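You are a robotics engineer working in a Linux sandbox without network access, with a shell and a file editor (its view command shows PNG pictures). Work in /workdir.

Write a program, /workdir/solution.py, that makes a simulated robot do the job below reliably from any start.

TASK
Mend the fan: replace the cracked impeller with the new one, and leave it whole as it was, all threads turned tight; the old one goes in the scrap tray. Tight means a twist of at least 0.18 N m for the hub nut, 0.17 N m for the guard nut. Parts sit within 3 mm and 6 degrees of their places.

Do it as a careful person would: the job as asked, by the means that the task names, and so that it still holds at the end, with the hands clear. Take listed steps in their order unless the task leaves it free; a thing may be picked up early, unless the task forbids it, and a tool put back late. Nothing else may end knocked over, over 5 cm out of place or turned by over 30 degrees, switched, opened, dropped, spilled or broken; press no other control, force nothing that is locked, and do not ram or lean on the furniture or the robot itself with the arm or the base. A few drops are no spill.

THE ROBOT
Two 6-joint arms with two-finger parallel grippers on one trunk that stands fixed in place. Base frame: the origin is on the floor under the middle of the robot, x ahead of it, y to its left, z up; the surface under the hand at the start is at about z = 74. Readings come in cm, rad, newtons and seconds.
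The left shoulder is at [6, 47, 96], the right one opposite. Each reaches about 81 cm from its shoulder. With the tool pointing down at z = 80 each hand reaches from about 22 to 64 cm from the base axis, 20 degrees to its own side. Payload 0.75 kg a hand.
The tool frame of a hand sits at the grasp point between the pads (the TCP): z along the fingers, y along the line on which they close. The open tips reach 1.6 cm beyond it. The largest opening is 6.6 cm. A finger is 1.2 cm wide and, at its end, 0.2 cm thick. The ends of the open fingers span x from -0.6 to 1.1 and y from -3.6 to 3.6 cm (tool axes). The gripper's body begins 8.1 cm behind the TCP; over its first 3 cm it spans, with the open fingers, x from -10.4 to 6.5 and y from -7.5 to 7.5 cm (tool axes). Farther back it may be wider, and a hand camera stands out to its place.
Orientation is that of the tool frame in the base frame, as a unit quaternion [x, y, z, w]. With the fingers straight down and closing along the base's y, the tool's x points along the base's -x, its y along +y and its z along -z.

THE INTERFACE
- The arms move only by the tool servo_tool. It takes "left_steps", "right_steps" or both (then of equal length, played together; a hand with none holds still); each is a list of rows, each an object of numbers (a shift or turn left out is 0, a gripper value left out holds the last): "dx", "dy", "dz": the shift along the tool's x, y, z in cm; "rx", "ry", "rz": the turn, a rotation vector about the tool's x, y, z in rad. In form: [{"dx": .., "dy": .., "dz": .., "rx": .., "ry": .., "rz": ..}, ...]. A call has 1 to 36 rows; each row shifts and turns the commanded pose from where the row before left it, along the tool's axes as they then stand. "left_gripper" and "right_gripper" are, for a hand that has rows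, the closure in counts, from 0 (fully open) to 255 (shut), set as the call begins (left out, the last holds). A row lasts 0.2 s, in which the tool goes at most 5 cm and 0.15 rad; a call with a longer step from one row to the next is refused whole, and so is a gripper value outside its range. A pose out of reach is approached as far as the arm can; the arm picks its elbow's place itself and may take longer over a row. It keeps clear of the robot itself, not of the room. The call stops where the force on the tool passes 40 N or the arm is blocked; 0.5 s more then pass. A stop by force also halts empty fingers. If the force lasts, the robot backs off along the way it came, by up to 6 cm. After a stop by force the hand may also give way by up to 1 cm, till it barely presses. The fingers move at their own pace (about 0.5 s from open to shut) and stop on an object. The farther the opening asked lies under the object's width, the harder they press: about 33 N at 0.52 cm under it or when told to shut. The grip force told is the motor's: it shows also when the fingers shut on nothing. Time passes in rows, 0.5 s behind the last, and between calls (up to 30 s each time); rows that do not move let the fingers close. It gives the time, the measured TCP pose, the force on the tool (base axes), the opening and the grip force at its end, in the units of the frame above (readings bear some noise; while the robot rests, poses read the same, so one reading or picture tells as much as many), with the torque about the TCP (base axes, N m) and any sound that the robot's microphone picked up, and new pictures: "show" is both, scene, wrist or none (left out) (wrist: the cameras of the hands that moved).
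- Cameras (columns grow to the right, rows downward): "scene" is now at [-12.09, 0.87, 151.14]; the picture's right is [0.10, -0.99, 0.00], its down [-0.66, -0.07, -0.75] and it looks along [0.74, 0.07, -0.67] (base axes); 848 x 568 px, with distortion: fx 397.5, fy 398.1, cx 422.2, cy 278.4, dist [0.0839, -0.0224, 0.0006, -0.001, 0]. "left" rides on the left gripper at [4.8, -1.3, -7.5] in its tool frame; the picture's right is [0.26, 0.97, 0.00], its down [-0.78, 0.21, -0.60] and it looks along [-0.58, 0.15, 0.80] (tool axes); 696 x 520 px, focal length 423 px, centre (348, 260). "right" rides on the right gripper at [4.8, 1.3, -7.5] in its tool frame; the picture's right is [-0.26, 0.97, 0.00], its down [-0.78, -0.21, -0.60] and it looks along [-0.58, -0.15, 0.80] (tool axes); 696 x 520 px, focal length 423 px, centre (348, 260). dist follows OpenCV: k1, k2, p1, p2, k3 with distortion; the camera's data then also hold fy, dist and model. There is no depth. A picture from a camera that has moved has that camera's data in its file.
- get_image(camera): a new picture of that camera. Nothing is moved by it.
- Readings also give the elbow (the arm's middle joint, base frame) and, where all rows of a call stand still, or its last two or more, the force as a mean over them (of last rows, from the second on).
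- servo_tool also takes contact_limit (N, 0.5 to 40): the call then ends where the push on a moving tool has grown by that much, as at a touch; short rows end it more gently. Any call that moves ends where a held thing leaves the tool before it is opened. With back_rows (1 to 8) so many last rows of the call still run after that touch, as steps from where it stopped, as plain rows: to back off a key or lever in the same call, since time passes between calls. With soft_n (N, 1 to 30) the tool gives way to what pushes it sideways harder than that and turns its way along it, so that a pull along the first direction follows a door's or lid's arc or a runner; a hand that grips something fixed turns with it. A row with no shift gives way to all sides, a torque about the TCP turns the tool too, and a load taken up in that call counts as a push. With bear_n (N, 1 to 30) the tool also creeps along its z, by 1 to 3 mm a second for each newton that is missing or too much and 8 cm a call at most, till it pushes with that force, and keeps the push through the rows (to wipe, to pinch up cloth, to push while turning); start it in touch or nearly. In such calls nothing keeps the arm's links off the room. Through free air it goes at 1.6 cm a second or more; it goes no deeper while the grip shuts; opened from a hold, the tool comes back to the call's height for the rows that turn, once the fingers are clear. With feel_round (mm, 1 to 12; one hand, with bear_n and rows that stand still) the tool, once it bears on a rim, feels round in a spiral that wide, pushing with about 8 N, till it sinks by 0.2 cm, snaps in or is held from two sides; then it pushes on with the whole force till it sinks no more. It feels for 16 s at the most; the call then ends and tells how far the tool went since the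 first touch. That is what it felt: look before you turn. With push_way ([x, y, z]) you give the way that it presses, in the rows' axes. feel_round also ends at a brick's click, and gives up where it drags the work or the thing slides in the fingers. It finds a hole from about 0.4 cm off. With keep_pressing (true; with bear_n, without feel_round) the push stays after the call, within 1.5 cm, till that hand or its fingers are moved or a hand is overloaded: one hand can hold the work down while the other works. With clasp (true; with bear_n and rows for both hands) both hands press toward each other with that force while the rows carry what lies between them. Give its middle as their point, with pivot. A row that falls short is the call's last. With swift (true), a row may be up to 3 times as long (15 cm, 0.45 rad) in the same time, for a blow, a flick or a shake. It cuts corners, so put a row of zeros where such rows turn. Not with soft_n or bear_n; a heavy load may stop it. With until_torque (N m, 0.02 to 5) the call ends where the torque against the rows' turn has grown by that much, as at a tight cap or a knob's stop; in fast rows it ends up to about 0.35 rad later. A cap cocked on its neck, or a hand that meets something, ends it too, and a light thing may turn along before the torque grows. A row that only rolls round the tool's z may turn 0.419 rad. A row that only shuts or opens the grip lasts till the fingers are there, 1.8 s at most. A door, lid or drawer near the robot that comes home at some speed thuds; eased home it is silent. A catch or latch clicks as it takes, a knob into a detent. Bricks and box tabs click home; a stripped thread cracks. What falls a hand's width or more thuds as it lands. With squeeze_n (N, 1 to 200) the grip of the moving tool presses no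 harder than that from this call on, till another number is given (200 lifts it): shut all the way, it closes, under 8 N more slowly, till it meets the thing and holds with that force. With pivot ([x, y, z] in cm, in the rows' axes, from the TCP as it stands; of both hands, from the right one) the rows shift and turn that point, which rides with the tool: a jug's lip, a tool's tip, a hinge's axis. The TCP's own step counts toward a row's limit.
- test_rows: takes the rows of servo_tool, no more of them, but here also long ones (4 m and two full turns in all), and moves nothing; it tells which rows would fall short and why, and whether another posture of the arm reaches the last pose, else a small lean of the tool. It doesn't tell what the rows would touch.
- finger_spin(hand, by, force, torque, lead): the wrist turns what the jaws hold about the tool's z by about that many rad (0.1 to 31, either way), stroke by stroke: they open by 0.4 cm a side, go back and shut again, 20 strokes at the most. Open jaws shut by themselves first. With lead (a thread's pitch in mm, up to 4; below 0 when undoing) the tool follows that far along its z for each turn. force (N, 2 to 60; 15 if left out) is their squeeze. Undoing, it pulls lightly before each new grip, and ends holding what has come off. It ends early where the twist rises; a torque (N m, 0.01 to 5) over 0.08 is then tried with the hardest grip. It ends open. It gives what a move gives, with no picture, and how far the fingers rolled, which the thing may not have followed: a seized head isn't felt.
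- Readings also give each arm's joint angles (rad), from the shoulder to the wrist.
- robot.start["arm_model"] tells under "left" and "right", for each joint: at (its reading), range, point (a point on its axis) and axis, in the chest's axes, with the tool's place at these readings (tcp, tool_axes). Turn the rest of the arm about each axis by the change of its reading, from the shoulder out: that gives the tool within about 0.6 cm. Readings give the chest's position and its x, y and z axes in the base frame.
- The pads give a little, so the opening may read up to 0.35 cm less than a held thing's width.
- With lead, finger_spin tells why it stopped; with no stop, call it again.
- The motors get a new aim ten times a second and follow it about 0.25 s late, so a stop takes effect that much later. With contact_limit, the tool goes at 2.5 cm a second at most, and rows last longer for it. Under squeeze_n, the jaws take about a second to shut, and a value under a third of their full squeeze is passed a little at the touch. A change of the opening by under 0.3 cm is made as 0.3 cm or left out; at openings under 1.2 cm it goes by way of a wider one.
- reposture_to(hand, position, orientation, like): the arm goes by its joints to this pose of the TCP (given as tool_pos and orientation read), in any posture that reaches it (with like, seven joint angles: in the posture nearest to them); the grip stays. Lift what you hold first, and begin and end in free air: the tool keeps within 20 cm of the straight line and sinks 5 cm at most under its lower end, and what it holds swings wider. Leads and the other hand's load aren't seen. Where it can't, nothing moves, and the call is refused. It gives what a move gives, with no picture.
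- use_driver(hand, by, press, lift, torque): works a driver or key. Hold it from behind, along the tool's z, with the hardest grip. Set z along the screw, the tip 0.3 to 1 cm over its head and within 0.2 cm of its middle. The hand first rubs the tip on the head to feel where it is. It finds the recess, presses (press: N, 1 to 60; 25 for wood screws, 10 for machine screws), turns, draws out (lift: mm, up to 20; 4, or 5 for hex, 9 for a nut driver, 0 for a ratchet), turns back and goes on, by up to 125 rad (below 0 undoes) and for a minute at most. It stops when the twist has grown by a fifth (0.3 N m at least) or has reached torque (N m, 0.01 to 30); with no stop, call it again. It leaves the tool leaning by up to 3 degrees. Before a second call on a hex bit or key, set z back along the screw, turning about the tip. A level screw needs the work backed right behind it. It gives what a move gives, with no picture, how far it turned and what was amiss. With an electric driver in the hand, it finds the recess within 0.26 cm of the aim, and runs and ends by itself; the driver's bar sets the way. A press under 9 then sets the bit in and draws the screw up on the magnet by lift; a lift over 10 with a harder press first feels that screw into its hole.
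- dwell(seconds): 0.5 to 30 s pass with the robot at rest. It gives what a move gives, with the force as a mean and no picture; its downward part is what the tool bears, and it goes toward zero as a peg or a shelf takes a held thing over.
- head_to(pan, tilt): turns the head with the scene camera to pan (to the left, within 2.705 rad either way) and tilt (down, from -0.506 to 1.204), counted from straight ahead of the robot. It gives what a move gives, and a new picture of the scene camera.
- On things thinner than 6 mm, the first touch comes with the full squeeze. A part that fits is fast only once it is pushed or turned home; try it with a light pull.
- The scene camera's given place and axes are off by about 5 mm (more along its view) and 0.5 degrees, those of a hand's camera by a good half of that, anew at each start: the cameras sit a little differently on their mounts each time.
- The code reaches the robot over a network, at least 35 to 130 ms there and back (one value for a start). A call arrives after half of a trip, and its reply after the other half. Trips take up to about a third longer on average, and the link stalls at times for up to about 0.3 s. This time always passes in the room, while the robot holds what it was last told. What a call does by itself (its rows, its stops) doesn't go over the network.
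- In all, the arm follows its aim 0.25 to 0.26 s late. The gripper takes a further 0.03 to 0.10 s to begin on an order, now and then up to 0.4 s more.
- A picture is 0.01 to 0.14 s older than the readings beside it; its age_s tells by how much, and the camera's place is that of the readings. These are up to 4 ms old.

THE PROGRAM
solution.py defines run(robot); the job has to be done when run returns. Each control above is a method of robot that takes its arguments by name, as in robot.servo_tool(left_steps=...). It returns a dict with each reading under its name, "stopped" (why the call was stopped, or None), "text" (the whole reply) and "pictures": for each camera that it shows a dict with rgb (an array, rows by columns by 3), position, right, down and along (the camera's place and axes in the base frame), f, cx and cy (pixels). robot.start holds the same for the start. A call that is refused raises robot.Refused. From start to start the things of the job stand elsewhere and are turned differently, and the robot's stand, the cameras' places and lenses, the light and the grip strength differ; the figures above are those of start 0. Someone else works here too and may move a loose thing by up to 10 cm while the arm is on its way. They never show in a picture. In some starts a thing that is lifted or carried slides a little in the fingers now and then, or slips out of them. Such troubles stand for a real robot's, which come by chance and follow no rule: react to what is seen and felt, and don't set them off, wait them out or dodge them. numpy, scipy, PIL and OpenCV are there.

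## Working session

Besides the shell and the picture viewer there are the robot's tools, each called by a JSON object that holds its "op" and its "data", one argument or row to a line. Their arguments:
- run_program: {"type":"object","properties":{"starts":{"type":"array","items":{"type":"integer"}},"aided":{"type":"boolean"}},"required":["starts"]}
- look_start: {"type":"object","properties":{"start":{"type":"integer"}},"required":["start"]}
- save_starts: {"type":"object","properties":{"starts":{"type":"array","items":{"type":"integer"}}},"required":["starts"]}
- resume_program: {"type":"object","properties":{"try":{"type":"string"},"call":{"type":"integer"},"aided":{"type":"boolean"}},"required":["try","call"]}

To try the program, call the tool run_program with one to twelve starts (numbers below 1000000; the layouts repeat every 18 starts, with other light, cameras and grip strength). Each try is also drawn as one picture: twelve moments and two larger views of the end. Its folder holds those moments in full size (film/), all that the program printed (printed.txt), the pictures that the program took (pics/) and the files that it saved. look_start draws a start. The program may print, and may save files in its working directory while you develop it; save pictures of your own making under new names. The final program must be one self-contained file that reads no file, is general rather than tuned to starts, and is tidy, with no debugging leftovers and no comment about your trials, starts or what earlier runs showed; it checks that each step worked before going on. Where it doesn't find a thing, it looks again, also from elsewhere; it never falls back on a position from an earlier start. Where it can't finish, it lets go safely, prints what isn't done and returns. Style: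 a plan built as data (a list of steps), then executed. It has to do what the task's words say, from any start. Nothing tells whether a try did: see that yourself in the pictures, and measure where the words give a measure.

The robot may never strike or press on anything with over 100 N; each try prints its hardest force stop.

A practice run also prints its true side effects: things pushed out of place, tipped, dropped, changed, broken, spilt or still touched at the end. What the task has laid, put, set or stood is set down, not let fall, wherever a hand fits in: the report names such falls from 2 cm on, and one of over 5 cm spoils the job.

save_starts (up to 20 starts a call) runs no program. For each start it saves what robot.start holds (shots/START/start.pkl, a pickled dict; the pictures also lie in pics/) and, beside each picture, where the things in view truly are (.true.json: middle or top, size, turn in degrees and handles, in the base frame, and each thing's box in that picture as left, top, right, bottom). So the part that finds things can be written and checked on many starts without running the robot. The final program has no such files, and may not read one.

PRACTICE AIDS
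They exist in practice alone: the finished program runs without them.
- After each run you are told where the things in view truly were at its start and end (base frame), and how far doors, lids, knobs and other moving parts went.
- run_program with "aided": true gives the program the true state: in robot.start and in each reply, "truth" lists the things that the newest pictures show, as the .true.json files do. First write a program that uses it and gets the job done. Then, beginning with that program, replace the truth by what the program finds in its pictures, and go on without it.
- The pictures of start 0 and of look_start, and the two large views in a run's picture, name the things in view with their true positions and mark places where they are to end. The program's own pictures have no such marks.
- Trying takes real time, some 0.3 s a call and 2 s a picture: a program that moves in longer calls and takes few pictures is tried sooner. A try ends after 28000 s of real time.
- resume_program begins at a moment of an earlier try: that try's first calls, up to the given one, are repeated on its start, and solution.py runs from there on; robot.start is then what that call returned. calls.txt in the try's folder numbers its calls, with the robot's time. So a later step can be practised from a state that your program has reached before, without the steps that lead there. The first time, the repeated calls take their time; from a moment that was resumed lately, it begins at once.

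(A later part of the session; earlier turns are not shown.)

```bash
cd /workdir; awk '{$1=$1};1' runs/056_start31/log.txt | grep -E "push_guard|wind_guard|set_nut|grip_knob|leave_knob" | cut -c1-60 | awk '{printf "%s %s %s %s %s | ",$2,$3,$4,$5,$6}'; echo; awk '{$1=$1};1' runs/056_start31/log.txt | sed -n '/wind_guard 1/,/set_nut/p' | cut -c1-170
```

```text
#1196 push_guard 0   | #1210 set_nut guard nut0 0.23 | #1256 push_guard 1   | #1275 set_nut guard nut1 0.23 | #1334 push_guard 2   | #1352 set_nut guard nut2 0.23 | #1397 wind_guard 1 1.60 0 | #1397 grip_knob [0. 1.05 2.09 | #1407 leave_knob [34.08 12.74 89.24]@139 | #1412 set_nut guard nut1 -0.33 | #1433 set_nut guard nut2 -0.33 | #1453 set_nut guard nut0 -0.33 | #1489 set_nut guard nut1 0.00 | #1507 set_nut guard nut1 0.61 | #1530 set_nut guard nut1 0.00 | #1549 set_nut guard nut2 0.00 | #1562 set_nut guard nut2 0.61 | #1580 set_nut guard nut2 0.00 | #1603 set_nut guard nut0 0.00 | #1633 set_nut guard nut0 0.61 | #1651 set_nut guard nut1 0.23 | #1668 set_nut guard nut2 0.23 | #1685 set_nut guard nut0 0.23 | #1706 wind_guard -1 1.60 0 | #1706 grip_knob [0. 1.05 2.09 | #1716 leave_knob [33.29 12.84 88.95]@135 | #1721 push_guard 2   | #1739 set_nut guard nut2 5.59 | 
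2185.9 #1397 wind_guard 1 1.60 0
2185.9 #1397 grip_knob [0. 1.05 2.09 3.14 4.19 5.24]
2185.9 #1397 straddle_knob [0. 1.05 2.09 3.14 4.19 5.24]
2188.1 #1398 travel L [34.23 12.95 91.54]@137 93.49 5.20 = p [34.2 12.6 92.02] F [ 0. -1.1 0.9] w 5.19
2188.1 #1399 sight_fan L 45 turns=(-0.05,0,0.05) = sup 0.67 n308 [34.03 13.82 73.94]@-42 tilt 1.4 true [33.8, 13.2] y-40.0 t0
2194.4 #1401 settle L [34.17 13.42 90.69]@138 0.20 = miss [-0.25 -0.01 0.05] lag [-0.16 -0.61 0.02]
2194.4 #1402 sight_fan L = sup 0.63 n303 [34. 13.77 73.91]@-42 tilt 1.3 true [33.8, 13.2] y-40.0 t0
2203.8 #1405 settle L [34.12 13.45 89.06]@138 0.12 3 = miss [-0.01 0.03 -0.14] lag [-0.05 -0.68 0.04]
2213.1 #1407 leave_knob [34.08 12.74 89.24]@139 [34.1 13.38 89.2 ]
2216.6 #1412 sight_fan L 45 turns=(-0.10,-0.05,0,0.05,0.10) = sup 0.75 n329 [33.44 13.95 73.86]@-46 tilt 1.1 true [33.3, 13.4] y-43.0 t0
2216.6 #1412 set_nut guard nut1 -0.33 0.40
```

```bash
cd /workdir && wc -l src/*.py
```

```text
   72 src/p1_geometry.py
  271 src/p2_vision.py
  189 src/p3_shapes.py
  275 src/p4_hand.py
  129 src/p5_survey.py
  449 src/p6_bench.py
  550 src/p7_job.py
 1935 total
```

```bash
cd /workdir && cat src/p7*.py
```

```text
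# ---------------------------------------------------------------- the job

DEGREE = np.pi / 180
THREAD = 6 * TURN - 3 * DEGREE       # from where a thread takes to where its nut bears
# A guard nut's neck has eight corners. Near the seat they catch on the spoke beside it unless the guard lies away from that nut,
# and one tight nut clamps the guard. So each nut is started at an angle that leaves its last corner behind before it bears.
CORNERS, START_ANGLE, CATCH_RANGE, SHORT_OF_SEAT = TURN / 8, 16 * DEGREE, 280 * DEGREE, 13 * DEGREE
TIGHT = 0.31                         # N m as read at the wrist, whose friction is part of the reading
ROCKING_SLIDE = 4.5                  # how far the fan slides when its guard is rocked
HUB_BORE = pose((-0.11, 0, 0))       # where the held hub nut's bore lies from the middle of its outline
LEANING_ROLL = 2.7                   # the wrist's roll at which a leaning hand has its camera on top
TRIES = 6


class Job(Bench):
    def __init__(self, robot):
        super().__init__(robot)
        self.home = self.charted_tray = None
        self.aside = 0.5                                     # where a nut first touches its stud, by turns to either side

    # ---- getting ready

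    def calibrate(self):
        for hand in (self.right, self.left):
            self.rest(hand)
            hand.calibrate()

    def take_stock(self):
        view, self.new.pose = self.seek(spot_impeller, "new impeller")
        self.tray = spot_tray(view)
        if self.tray is None:
            self.tray = self.seek(spot_tray, "scrap tray")[1]

    def make_room(self, rocking=None):
        """Draws the fan to where the arms reach it, with room for it to slide when the guard is rocked away from a nut."""
        view, seen = self.seek(spot_fan, "fan")
        self.fan, self.free = seen, free_table(view, seen)
        self.tall = (ndimage.binary_opening(~self.free, iterations=3) & (GRID[..., 0] > 50)
                     & (distance_from(self.new.pose[:3, 3]) > 12) & (distance_from(self.tray[:3, 3]) > 17))
        self.find_fan(self.left)
        self.skew = (self.fan - seen)[:3, 3]
        if length(self.skew[:2]) > 4:
            raise Trouble("the fan has been moved")
        self.home = self.fan if self.home is None else self.home
        slide = None if rocking is None else -ROCKING_SLIDE * (seen @ post(rocking))[:3, 0]
        shift = working_shift(self.free, seen, (self.left.shoulder - self.skew[:2], self.right.shoulder), slide)
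        self.draw_fan(self.fan[:3, 3] + shift, 0.9)

    # ---- work at the guard's knob

    def straddle_knob(self, bearings, tips=13.4):
        hand = self.left
        bearing = min(bearings, key=lambda a: abs(hand.roll_at(hand.over(self.fan @ spin(a), tips))))
        self.travel(hand, hand.over(self.fan @ spin(bearing), 15.8), GUARD.gape)
        self.sight_fan(hand, 45, turns=(-0.05, 0, 0.05))
        hand.settle(hand.over(self.fan @ spin(bearing), 15.0), 0.2)
        self.sight_fan(hand)
        hand.settle(hand.over(self.fan @ spin(bearing), tips), 0.12, 3)

    def grip_knob(self, bearings):
        """Grips the knob; gives the commanded pose and the tool's place."""
        hand = self.left
        self.straddle_knob(bearings)
        hand.grip(0)
        self.check_grip(hand, self.guard)
        return hand.aim, hand.tool[:3, 3]

    def leave_knob(self, base, start):
        hand = self.left
        for _ in range(2):
            moved = (hand.tool[:3, 3] - start) * [1, 1, 0]
            hand.play(hand.way(pose(moved) @ base, 0.7))
        self.fan = pose(moved) @ self.fan
        hand.grip(GUARD.gape)
        hand.shift((0, 0, 3), 1.5)
        self.sight_fan(hand, 45, turns=(-0.1, -0.05, 0, 0.05, 0.1))

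    def draw_fan(self, goal, within):
        hand = self.left
        for attempt in range(4):
            if length((goal - self.fan[:3, 3])[:2]) < within * (1 + attempt / 2):
                return
            base, start = self.grip_knob(np.arange(6) * TURN / 6)
            by = goal - self.fan[:3, 3]
            for _ in range(30):
                moved = hand.tool[:3, 3] - start
                rest = (by - moved) * [1, 1, 0]
                if length(rest) < 0.3 or length(((hand.aim - base)[:3, 3] - moved)[:2]) > 5:
                    break
                hand.shift(rest * min(1, 1.8 / length(rest)) + UP * np.clip(0.03 * (hand.force[2] + 2), -0.3, 0.3), 0.6)
            self.leave_knob(base, start)
        raise Trouble("the fan doesn't slide")

    def rock_guard(self, k):
        """Walks the guard away from a nut that still clamps it."""
        hand = self.left
        base, start = self.grip_knob((k * THIRD, k * THIRD + np.pi))
        axes = (self.fan @ post(k))[:3, :3]
        for _ in range(3):
            away = axes[:, 0] @ (hand.tool[:3, 3] - start) - 2.5
            for side, up in ((0, 0), (1.2, 1.3), (0, 0), (-1.2, 1.3)):
                hand.play(hand.way(pose(axes @ (away, side, up)) @ base, 0.7))
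                hand.grip(0)
        hand.play(hand.way(pose(axes @ (away, 0, 0)) @ base, 0.7))
        self.leave_knob(base, start)

    def push_guard(self, k, sense=-1):
        """Pushes the unclamped guard away from a nut or towards it, with one finger on its knob."""
        hand = self.left
        self.straddle_knob((k * THIRD + np.pi / 2, k * THIRD - np.pi / 2), 13.5)
        base, start, away = hand.aim, hand.tool[:3, 3], sense * (self.fan @ post(k))[:3, 0]
        for push in np.arange(0.3, 2.8, 0.3):
            hand.play([pose(push * away) @ base])
            if (hand.tool[:3, 3] - start) @ away > 1.05:
                break
        hand.play([pose(push * share * away) @ base for share in (0.6, 0.3, 0.2)])
        hand.shift((0, 0, 4))

    def wind_guard(self, sense, radius=1.6, twist=0.0):
        """Leads the knob round in circles. The guard rolls between the nuts, and so it turns the other way and is centred."""
        hand = self.left
        base, start = self.grip_knob(np.arange(6) * TURN / 6)
        radii = radius * np.interp(np.arange(36), (-1, 2, 24, 35), (0, 1, 1, 0))
        hand.play([pose(r * spin(-sense * i * TURN / 9)[:3, 0]) @ base @ spin(-sense * twist * r / radius) for i, r in enumerate(radii)])
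        self.leave_knob(base, start)

    # ---- turning nuts

    def grip_height(self, nut):
        """The tips stay over the guard's wires."""
        return max(nut.tips, 12.1 - nut.place[2, 3]) if nut.kind is GUARD_NUT else nut.tips

    def straddle(self, nut, roll):
        hand = self.left
        self.travel(hand, hand.over(self.fan @ nut.place, 4, roll), nut.gape)
        self.sight_fan(hand, 45, turns=(-0.05, 0, 0.05))
        nut.pose = self.fan @ nut.place
        self.centre(hand, nut, nut.top + 0.55, 0.2, roll)
        self.centre(hand, nut, self.grip_height(nut), 0.15, roll)

    def release(self, nut):
        self.left.grip(nut.gape)
        self.sight(self.left, nut)
        self.left.shift((0, 0, 3.5))

    def regrip(self, nut, roll):
        hand = self.left
        rise = (self.grasp(hand, nut, self.grip_height(nut)) - hand.tool)[2, 3]
        hand.roll(roll, np.clip(rise, -0.1, 0.1), nut.gape)
        self.centre(hand, nut, self.grip_height(nut), 0.22, roll, there=True)

    def stroke(self, nut, by, shut=True):
        """Turns a nut anticlockwise by this much, following its thread; gives the twist against that."""
        hand, before = self.left, self.left.wrist
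        hand.roll(hand.roll_at(hand.aim) - by, PITCH * by / TURN, 0 if shut else None)
        self.check_grip(hand, nut)
        by, twist = before - hand.wrist, -np.sign(by) * hand.torque[2]
        nut.angle += by
        nut.pose = nut.pose @ pose((0, 0, PITCH * by / TURN), (0, 0, by))
        return twist

    def creep(self, nut, goal, limit):
        """Turns a gripped nut to an angle in small steps, unless it stalls or the twist passes a limit; gives the greatest twist of late."""
        hand, sense = self.left, np.sign(goal - nut.angle)
        twists, stalled = [0.0], 0
        while sense * (goal - nut.angle) > DEGREE and twists[-1] < limit and stalled < 9:
            if sense * hand.wrist < 0.05 - ROLL_LIMIT:
                self.regrip(nut, sense * ROLL_LIMIT)
                hand.grip(0)
            before = nut.angle
            careful = twists[-1] > 0.15 or abs(nut.slack) < 15 * DEGREE
            twists.append(self.stroke(nut, sense * min(0.06 if careful else 0.16, sense * (goal - nut.angle)), False))
            if max(twists[-2:]) > 0.22 and nut.kind is GUARD_NUT:     # the pads may slip: go by the ridges
                nut.angle = before + 0.6 * (nut.angle - before)
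                self.sight(hand, nut)
            nut.easy = nut.angle if twists[-1] < 0.15 else nut.easy
            moves = sense * (nut.angle - before) > 0.02 and nut.kind is GUARD_NUT
            stalled = stalled + 1 if twists[-1] > 0.2 and not moves else 0
        return max(twists[-9:])

    def spin_to(self, nut, goal):
        """Turns a straddled nut, clear of its seat, to an angle by whole strokes; ends with it gripped."""
        hand, sense = self.left, np.sign(goal - nut.angle)
        while sense * (goal - nut.angle) > 10 * DEGREE:
            if ROLL_LIMIT + sense * hand.wrist < 0.3:
                self.regrip(nut, sense * ROLL_LIMIT)
            if self.stroke(nut, sense * min(sense * (goal - nut.angle), ROLL_LIMIT + sense * hand.roll_at(hand.aim))) > 0.3:
                raise Trouble("the %s turns hard" % nut.name)

    def slacken(self, k):
        hand, nut = self.left, self.nuts[k]
        for _ in range(5):
            self.straddle(nut, ROLL_LIMIT)
            if nut.slack < CATCH_RANGE:
                hand.grip(0)
                self.creep(nut, nut.snug + CATCH_RANGE, np.inf)
            if nut.slack > CATCH_RANGE - 2 * DEGREE:
                self.spin_to(nut, nut.snug + 1.8 * TURN)
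                return self.release(nut)
            self.release(nut)
            self.make_room(k)
            self.rock_guard(k)
        raise Trouble("a guard nut stays caught")

    def unscrew(self, nut):
        hand = self.left
        if not nut.fitted:
            return
        self.straddle(nut, ROLL_LIMIT)
        if nut.slack < 0.5:
            hand.grip(0)
            self.creep(nut, nut.snug + 0.5, np.inf)
        self.spin_to(nut, nut.snug + 6.3 * TURN)
        while nut.slack < 10 * TURN:
            if hand.opening > nut.width + 0.3:
                hand.grip(0)
            if self.lift(hand, nut, 2.4, 0.3, 6):
                return
            self.spin_to(nut, nut.angle + 1.9 * ROLL_LIMIT)
        raise Trouble("the %s doesn't come off" % nut.name)

    def take_off_nut(self, k):
        nut = self.hub_nut if k is None else self.nuts[k]
        self.unscrew(nut)
        self.park(nut)

    # ---- guard and impellers off

    def take_off_guard(self):
        hand, part = self.left, self.guard
        if part.fitted:
            self.bearing = min(np.pi + np.arange(3) * THIRD, key=lambda a: abs(hand.roll_at(hand.over(self.fan @ spin(a), 15))))
            self.travel(hand, hand.over(self.fan @ spin(self.bearing), 17), part.gape)
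            self.sight_fan(hand, 45, turns=(-0.05, 0, 0.05))
            part.pose = self.fan @ part.seat
            self.pick(hand, part, height=2.8, step=0.4)
        self.park(part)

    def place_in_tray(self, held):
        T = lifted(self.tray, D.tray_floor)
        return T @ spin(self.handy_turn(self.right, self.old, T, held, LEANING_ROLL)[1])

    def find_tray(self):
        """The head finds the tray; the empty hand then looks at it from the posture in which it will bring the impeller."""
        hand, charted = self.right, self.seek(spot_tray, "scrap tray")[1]
        if hand.load:
            self.tray = pose((charted - self.charted_tray)[:3, 3]) @ self.tray
        else:
            self.tray, held = charted, self.coming_hold(hand, self.old)
            self.travel(hand, lifted(self.place_in_tray(held), 9) @ inverse(held), WIDEST)
            view = hand.look()
            guess = spot_tray(view)
            fit = refine([(view, tray)], charted if guess is None else guess, (1, 1, 1, 0.03, 0.03, 0.1), (16, 12, 8, 4, 3, 2))
            self.tray = found(fit, "scrap tray")
        self.charted_tray = charted

    def take_off_impeller(self):
        hand, part, fan = self.right, self.old, self.fan
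        lean = self.usual_grip(hand, part)[1]
        try:
            self.travel(hand, hand.over(fan, 16, lean=lean), part.gape)
            view = self.sight_fan(hand, 90, turns=(-0.1, -0.05, 0, 0.05, 0.1), lifts=(-1, 0, 1))
            fits = [refine([(view, impeller)], self.fan @ part.seat @ spin(turn), (0.2, 0.2, 0.2, 0.005, 0.005, 0.1))
                    for turn in np.arange(0, TURN / 5, 0.06)]
            part.pose = max(fits, key=lambda fit: fit.support).pose
        finally:
            self.fan = fan                                   # it stays as the left arm reads it
        self.pick(hand, part, lean=lean, height=7.2, step=0.8)

    def scrap_impeller(self):
        hand, part = self.right, self.old
        self.rest(self.left)
        if part.fitted:
            part.pose = self.fan @ part.seat
        elif part.astray:
            self.hunt(hand, part)
        self.find_tray()
        if part.fitted:
            self.take_off_impeller()
        self.take(hand, part)
        T = self.place_in_tray(hand.held)
        self.travel(hand, lifted(T, 7) @ inverse(hand.held))
        self.sight_load(hand)
        hand.poise(lifted(T, 4.6) @ inverse(hand.held), 0.3)
        hand.lower(7.5, 0.3, 6)
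        self.sight_load(hand)
        lying = inverse(T) @ hand.tool @ hand.held
        if lying[2, 3] > 1.3 or lying[2, 2] < 0.98:
            raise Trouble("the cracked impeller doesn't get down into the tray")
        self.let_go(hand)
        part.hold = None

    # ---- putting parts on

    def feel_for(self, T, hole, doubt, bite):
        """Taps about the tool's pose T, where a miss has left the best chance, until the load sinks onto its stud."""
        hand, misses = self.left, [0.0]
        places = np.stack(np.meshgrid(*[np.linspace(-3, 3, 61) * doubt] * 2), -1)
        chance = np.exp(-(places ** 2).sum(2) / 2 / doubt ** 2)
        for _ in range(11):
            aim = places.reshape(-1, 2)[ndimage.gaussian_filter(chance, 8 * hole / doubt).argmax()]
            reached = aim + hand.tap(pose(np.r_[aim, 0]) @ T)[:2]
            if hand.force[2] < 3.5:
                hand.lower(bite + 0.3, max(0.1, bite / 5), 3, T[:3, :3] @ hand.held[:3, :3] @ -UP)
            height = (hand.tool - T)[2, 3]
            if height < max(np.median(misses), 0) - bite:
                return
            misses.append(height)
            chance *= 1 - 0.9 / (1 + (np.linalg.norm(places - reached, axis=2) / hole) ** 6)
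        raise Trouble("the %s doesn't find its place" % hand.load.name)

    def push_home(self, part):
        """Lowers the load along its studs or shaft, and lets go once it is seen to lie on its seat."""
        hand, seat = self.left, self.fan @ part.seat
        holes = np.array([post(k)[:3, 3] for k in range(3)]) * (part is self.guard)
        for _ in range(4):
            hand.lower(6, 0.3, 4, -seat[:3, 2])
            self.sight_load(hand)
            lying = inverse(seat) @ hand.tool @ hand.held
            if np.linalg.norm((apply(lying, holes) - holes)[:, :2], axis=1).max() > 0.6:
                break
            if lying[2, 3] < 0.35 and lying[2, 2] > np.cos(0.045):
                part.fitted = True
                return self.let_go(hand)
            hand.wiggle()
        raise Trouble("the %s doesn't go home" % part.name)

    def bring(self, part, top, gap, doubt):
        """Holds a part with a gap over the top of its studs or shaft; gives the tool's pose for the first tap.

        The part will hide the fan, so the empty hand first looks at that from the same posture.
        """
        hand = self.left

        def goals(held):
            turn = 0 if part is self.guard else self.handy_turn(hand, part, self.fan @ part.seat, held, LEANING_ROLL)[1]
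            return lambda height, held: self.fan @ pose((0, 0, top + height), (0, 0, turn)) @ inverse(held)

        self.rest(self.right)
        self.recover(part)
        if hand.load is not part:
            held = self.coming_hold(hand, part)
            goal = goals(held)
            self.travel(hand, goal(3.5, held), part.gape)
            self.sight_fan(hand, 60, turns=(-0.05, 0, 0.05))
            hand.poise(goal(gap, held), 0.2)
            self.sight_fan(hand)
            self.take(hand, part)
        goal = goals(hand.held)
        self.travel(hand, goal(4, hand.held))
        self.sight_load(hand)
        hand.poise(goal(gap, hand.held))
        self.sight_load(hand)
        self.sight_fan(hand, 18, doubt)
        return goal(0.25, hand.held)

    def fit_impeller(self):
        if not self.new.fitted:
            self.feel_for(self.bring(self.new, D.shaft_top, 1.2, (0.2, 0.2, 0.1, 0.004, 0.004, 0.02)), 0.12, 0.2, 0.9)
            self.push_home(self.new)

    def fit_guard(self):
        if not self.guard.fitted:
            self.feel_for(self.bring(self.guard, D.stud_top, 0.9, (0.15, 0.15, 0.05, 0.003, 0.003, 0.01)), 0.08, 0.13, 0.8)
            self.push_home(self.guard)

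    def follow_load(self, nut):
        """Keeps count of a nut's angle while it may still roll between the pads."""
        with suppress(Trouble):
            self.sight_load(self.left)
        nut.pose = self.left.tool @ self.left.held
        nut.angle += wrap(heading(inverse(self.fan @ nut.seat) @ nut.pose) - nut.angle)

    def start_thread(self, nut):
        """Sets a nut on its stud, gives it a turn, and tries with a pull whether the thread has taken."""
        hand, on_post = self.left, nut.kind is GUARD_NUT
        self.recover(nut)
        self.take(hand, nut)
        top = nut.seat @ pose((0, 0, (D.stud_top if on_post else D.shaft_top) - nut.seat[2, 3]))
        self.travel(hand, hand.carrying(self.fan @ top @ pose((0, 0, 5)), -2.8))
        self.sight_load(hand)
        self.sight_fan(hand, 45, turns=(-0.05, 0, 0.05))
        angle = heading(inverse(self.fan @ top) @ hand.carrying(self.fan @ top, -2.82) @ hand.held)
        angle -= (angle - START_ANGLE) % CORNERS * on_post

        def goal(height):
            return self.fan @ top @ pose((0, 0, height), (0, 0, angle)) @ inverse(hand.held)

        hand.poise(goal(3.5), 0.15)
        view = self.sight_fan(hand, 18, NEAR_DOUBT)
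        if on_post:
            rise = pose((0, 0, D.stud_top))
            fit = locate(view, stud, self.fan @ top @ inverse(rise), (0.15, 0.15, 0.001, 1e-4, 1e-4, 1e-4), 9)
            top = inverse(self.fan) @ fit.pose @ rise if fit.support > 0.4 else top
        hand.poise(goal(0.6))
        self.sight_load(hand)
        self.sight_fan(hand, 18, NEAR_DOUBT)
        # A touch beside the hole gives the height, and with it the depth that the picture left in doubt.
        self.aside = -self.aside
        T = goal(0)
        hand.poise(T @ pose((0, self.aside, -0.45)), 0.15)
        if not hand.lower(1.5, 0.1, 3):
            raise Trouble("the %s doesn't touch its stud" % nut.name)
        ray = (T @ hand.mount)[:3, 3] - (T @ hand.held)[:3, 3]
        self.feel_for(pose(ray * (hand.tool - T)[2, 3] / ray[2]) @ T @ (np.eye(4) if on_post else HUB_BORE), 0.06, 0.11, 0.12)
        self.follow_load(nut)
        nut.snug = nut.angle - THREAD
        for share in (1 / 3, 1 / 2, 1):
            self.stroke(nut, share * (hand.roll_at(hand.aim) - ROLL_LIMIT), False)
            self.follow_load(nut)
        if not hand.pull(2.1, 0.3, 6):
            raise Trouble("the thread of the %s hasn't taken" % nut.name)
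        hand.load, nut.fitted = None, True

    def screw_on(self, k):
        """Screws a nut on to short of where it can catch."""
        nut = self.hub_nut if k is None else self.nuts[k]
        if nut.fitted:
            self.straddle(nut, -ROLL_LIMIT)
        else:
            self.start_thread(nut)
        strokes = (nut.slack - CATCH_RANGE) // (2 * ROLL_LIMIT)
        self.spin_to(nut, nut.angle - max(strokes, 0) * 1.99 * ROLL_LIMIT)
        self.release(nut)

    def set_nut(self, nut, slack, limit=np.inf, tight=0.0):
        """Turns a nut that is near its seat to a slack, unless the twist passes a limit, and on until it is tight; gives the twist."""
        self.straddle(nut, np.sign(slack - nut.slack) * ROLL_LIMIT)
        self.left.grip(0)
        if slack < CATCH_RANGE < nut.slack:
            self.spin_to(nut, nut.snug + CATCH_RANGE)
        twist = self.creep(nut, nut.snug + slack, limit)
        if twist < tight - 0.02:
            twist = self.creep(nut, nut.snug - 2 * TURN, tight)
        self.release(nut)
        return twist

    def tighten_hub_nut(self):
        if self.set_nut(self.hub_nut, -2 * TURN, TIGHT + 0.04) < TIGHT - 0.02:
            raise Trouble("the hub nut doesn't get tight")

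    def tighten_guard_nuts(self):
        """Two nuts wait just short of their seats; the most awkward goes home with the guard pushed away from it, and they follow."""
        *followers, leader = sorted(self.nuts, key=lambda nut: nut.awkward)
        for nut in self.nuts:
            if nut.slack < SHORT_OF_SEAT - 4 * DEGREE:
                self.set_nut(nut, SHORT_OF_SEAT)
        for nut in followers:
            if nut.slack > SHORT_OF_SEAT + 3 * DEGREE:
                self.push_guard(self.nuts.index(nut))
                if self.set_nut(nut, SHORT_OF_SEAT, 0.27) > 0.27:
                    self.caught(nut)
        self.push_guard(self.nuts.index(leader))
        if not self.drive_home(leader, 0.38):
            self.caught(leader)
        for nut in [nut for nut in followers if not self.drive_home(nut, 0.48)]:
            self.caught(nut)

    def drive_home(self, nut, limit):
        """Tells whether the twist came from the seat: there it comes where it is due, or gently, and on a corner at once."""
        twist = self.set_nut(nut, -16 * DEGREE, limit, TIGHT)
        due, gentle = -24 * DEGREE < nut.slack < -10 * DEGREE, nut.easy - nut.angle > 11 * DEGREE and nut.slack < -6 * DEGREE
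        if gentle and nut.slack < -24 * DEGREE:
            nut.snug = nut.easy
        return twist > TIGHT - 0.04 and (due or gentle)

    def caught(self, nut):
        nut.awkward = 1 + max(other.awkward for other in self.nuts)
        if nut.slack > SHORT_OF_SEAT - 4 * DEGREE:
            self.set_nut(nut, nut.slack + 20 * DEGREE)
        raise Trouble("a guard nut caught before it was tight")

    def put_fan_back(self):
        self.draw_fan(self.home[:3, 3], 1.5)
        if abs(wrap(heading(self.fan) - heading(self.home))) > 0.4:
            raise Trouble("the fan stands turned")

    def stand_clear(self):
        for hand in (self.right, self.left):
            self.rest(hand)

    # ---- carrying out the plan

    def back_off(self, afresh):
        """Gets the hands free of the work and looks at the fan again; for a fresh start the load is set down."""
        for hand in (self.left, self.right):
            if not hand.load and hand.opening < WIDEST - 1.2:
                hand.grip(hand.opening + 0.9)
            if hand.tool[2, 3] < TABLE + 19:
                hand.shift((0, 0, min(6, TABLE + 20 - hand.tool[2, 3])), 1)
        if self.left.load and afresh:
            self.park(self.left.load)
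        if self.fan is not None and not self.left.load and not self.right.load:
            self.rest(self.right)
            self.find_fan(self.left)

    def unload(self, hand):
        if hand.load and hand.lower(30, 0.4, 6):
            self.let_go(hand)

    @staticmethod
    def attempt(step, *arguments):
        try:
            step(*arguments)
            return True
        except Exception as trouble:
            print("trouble:", trouble)
            return False

    def carry_out(self, plan):
        for number, (text, step, *arguments) in enumerate(plan):
            for failures in range(1, TRIES + 1):
                if self.attempt(step, self, *arguments):
                    break
                self.attempt(self.back_off, failures % 3 == 0)
            else:
                for hand in (self.right, self.left):
                    self.attempt(self.unload, hand)
                    self.attempt(self.rest, hand)
                print("not done:", "; ".join(text for text, *_ in plan[number:]))
                return
        print("done: the fan is mended")


PLAN = [
    ("find the hand cameras' places", Job.calibrate),
    ("find the new impeller and the tray", Job.take_stock),
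    ("draw the fan within reach", Job.make_room, 2),
    ("slacken the second guard nut", Job.slacken, 1),
    ("slacken the first guard nut", Job.slacken, 0),
    ("rock the guard away from the third nut", Job.rock_guard, 2),
    ("slacken the third guard nut", Job.slacken, 2),
    ("draw the fan between the arms", Job.make_room),
    *[("take off guard nut %d" % (k + 1), Job.take_off_nut, k) for k in range(3)],
    ("take off the guard", Job.take_off_guard),
    ("take off the hub nut", Job.take_off_nut, None),
    ("put the cracked impeller in the scrap tray", Job.scrap_impeller),
    ("fit the new impeller", Job.fit_impeller),
    ("screw on the hub nut", Job.screw_on, None),
    ("tighten the hub nut", Job.tighten_hub_nut),
    ("fit the guard", Job.fit_guard),
    *[("screw on guard nut %d" % (k + 1), Job.screw_on, k) for k in range(3)],
    ("tighten the guard nuts", Job.tighten_guard_nuts),
    ("put the fan back in its place", Job.put_fan_back),
    ("take the hands clear", Job.stand_clear),
]


def run(robot):
    Job(robot).carry_out(PLAN)
```

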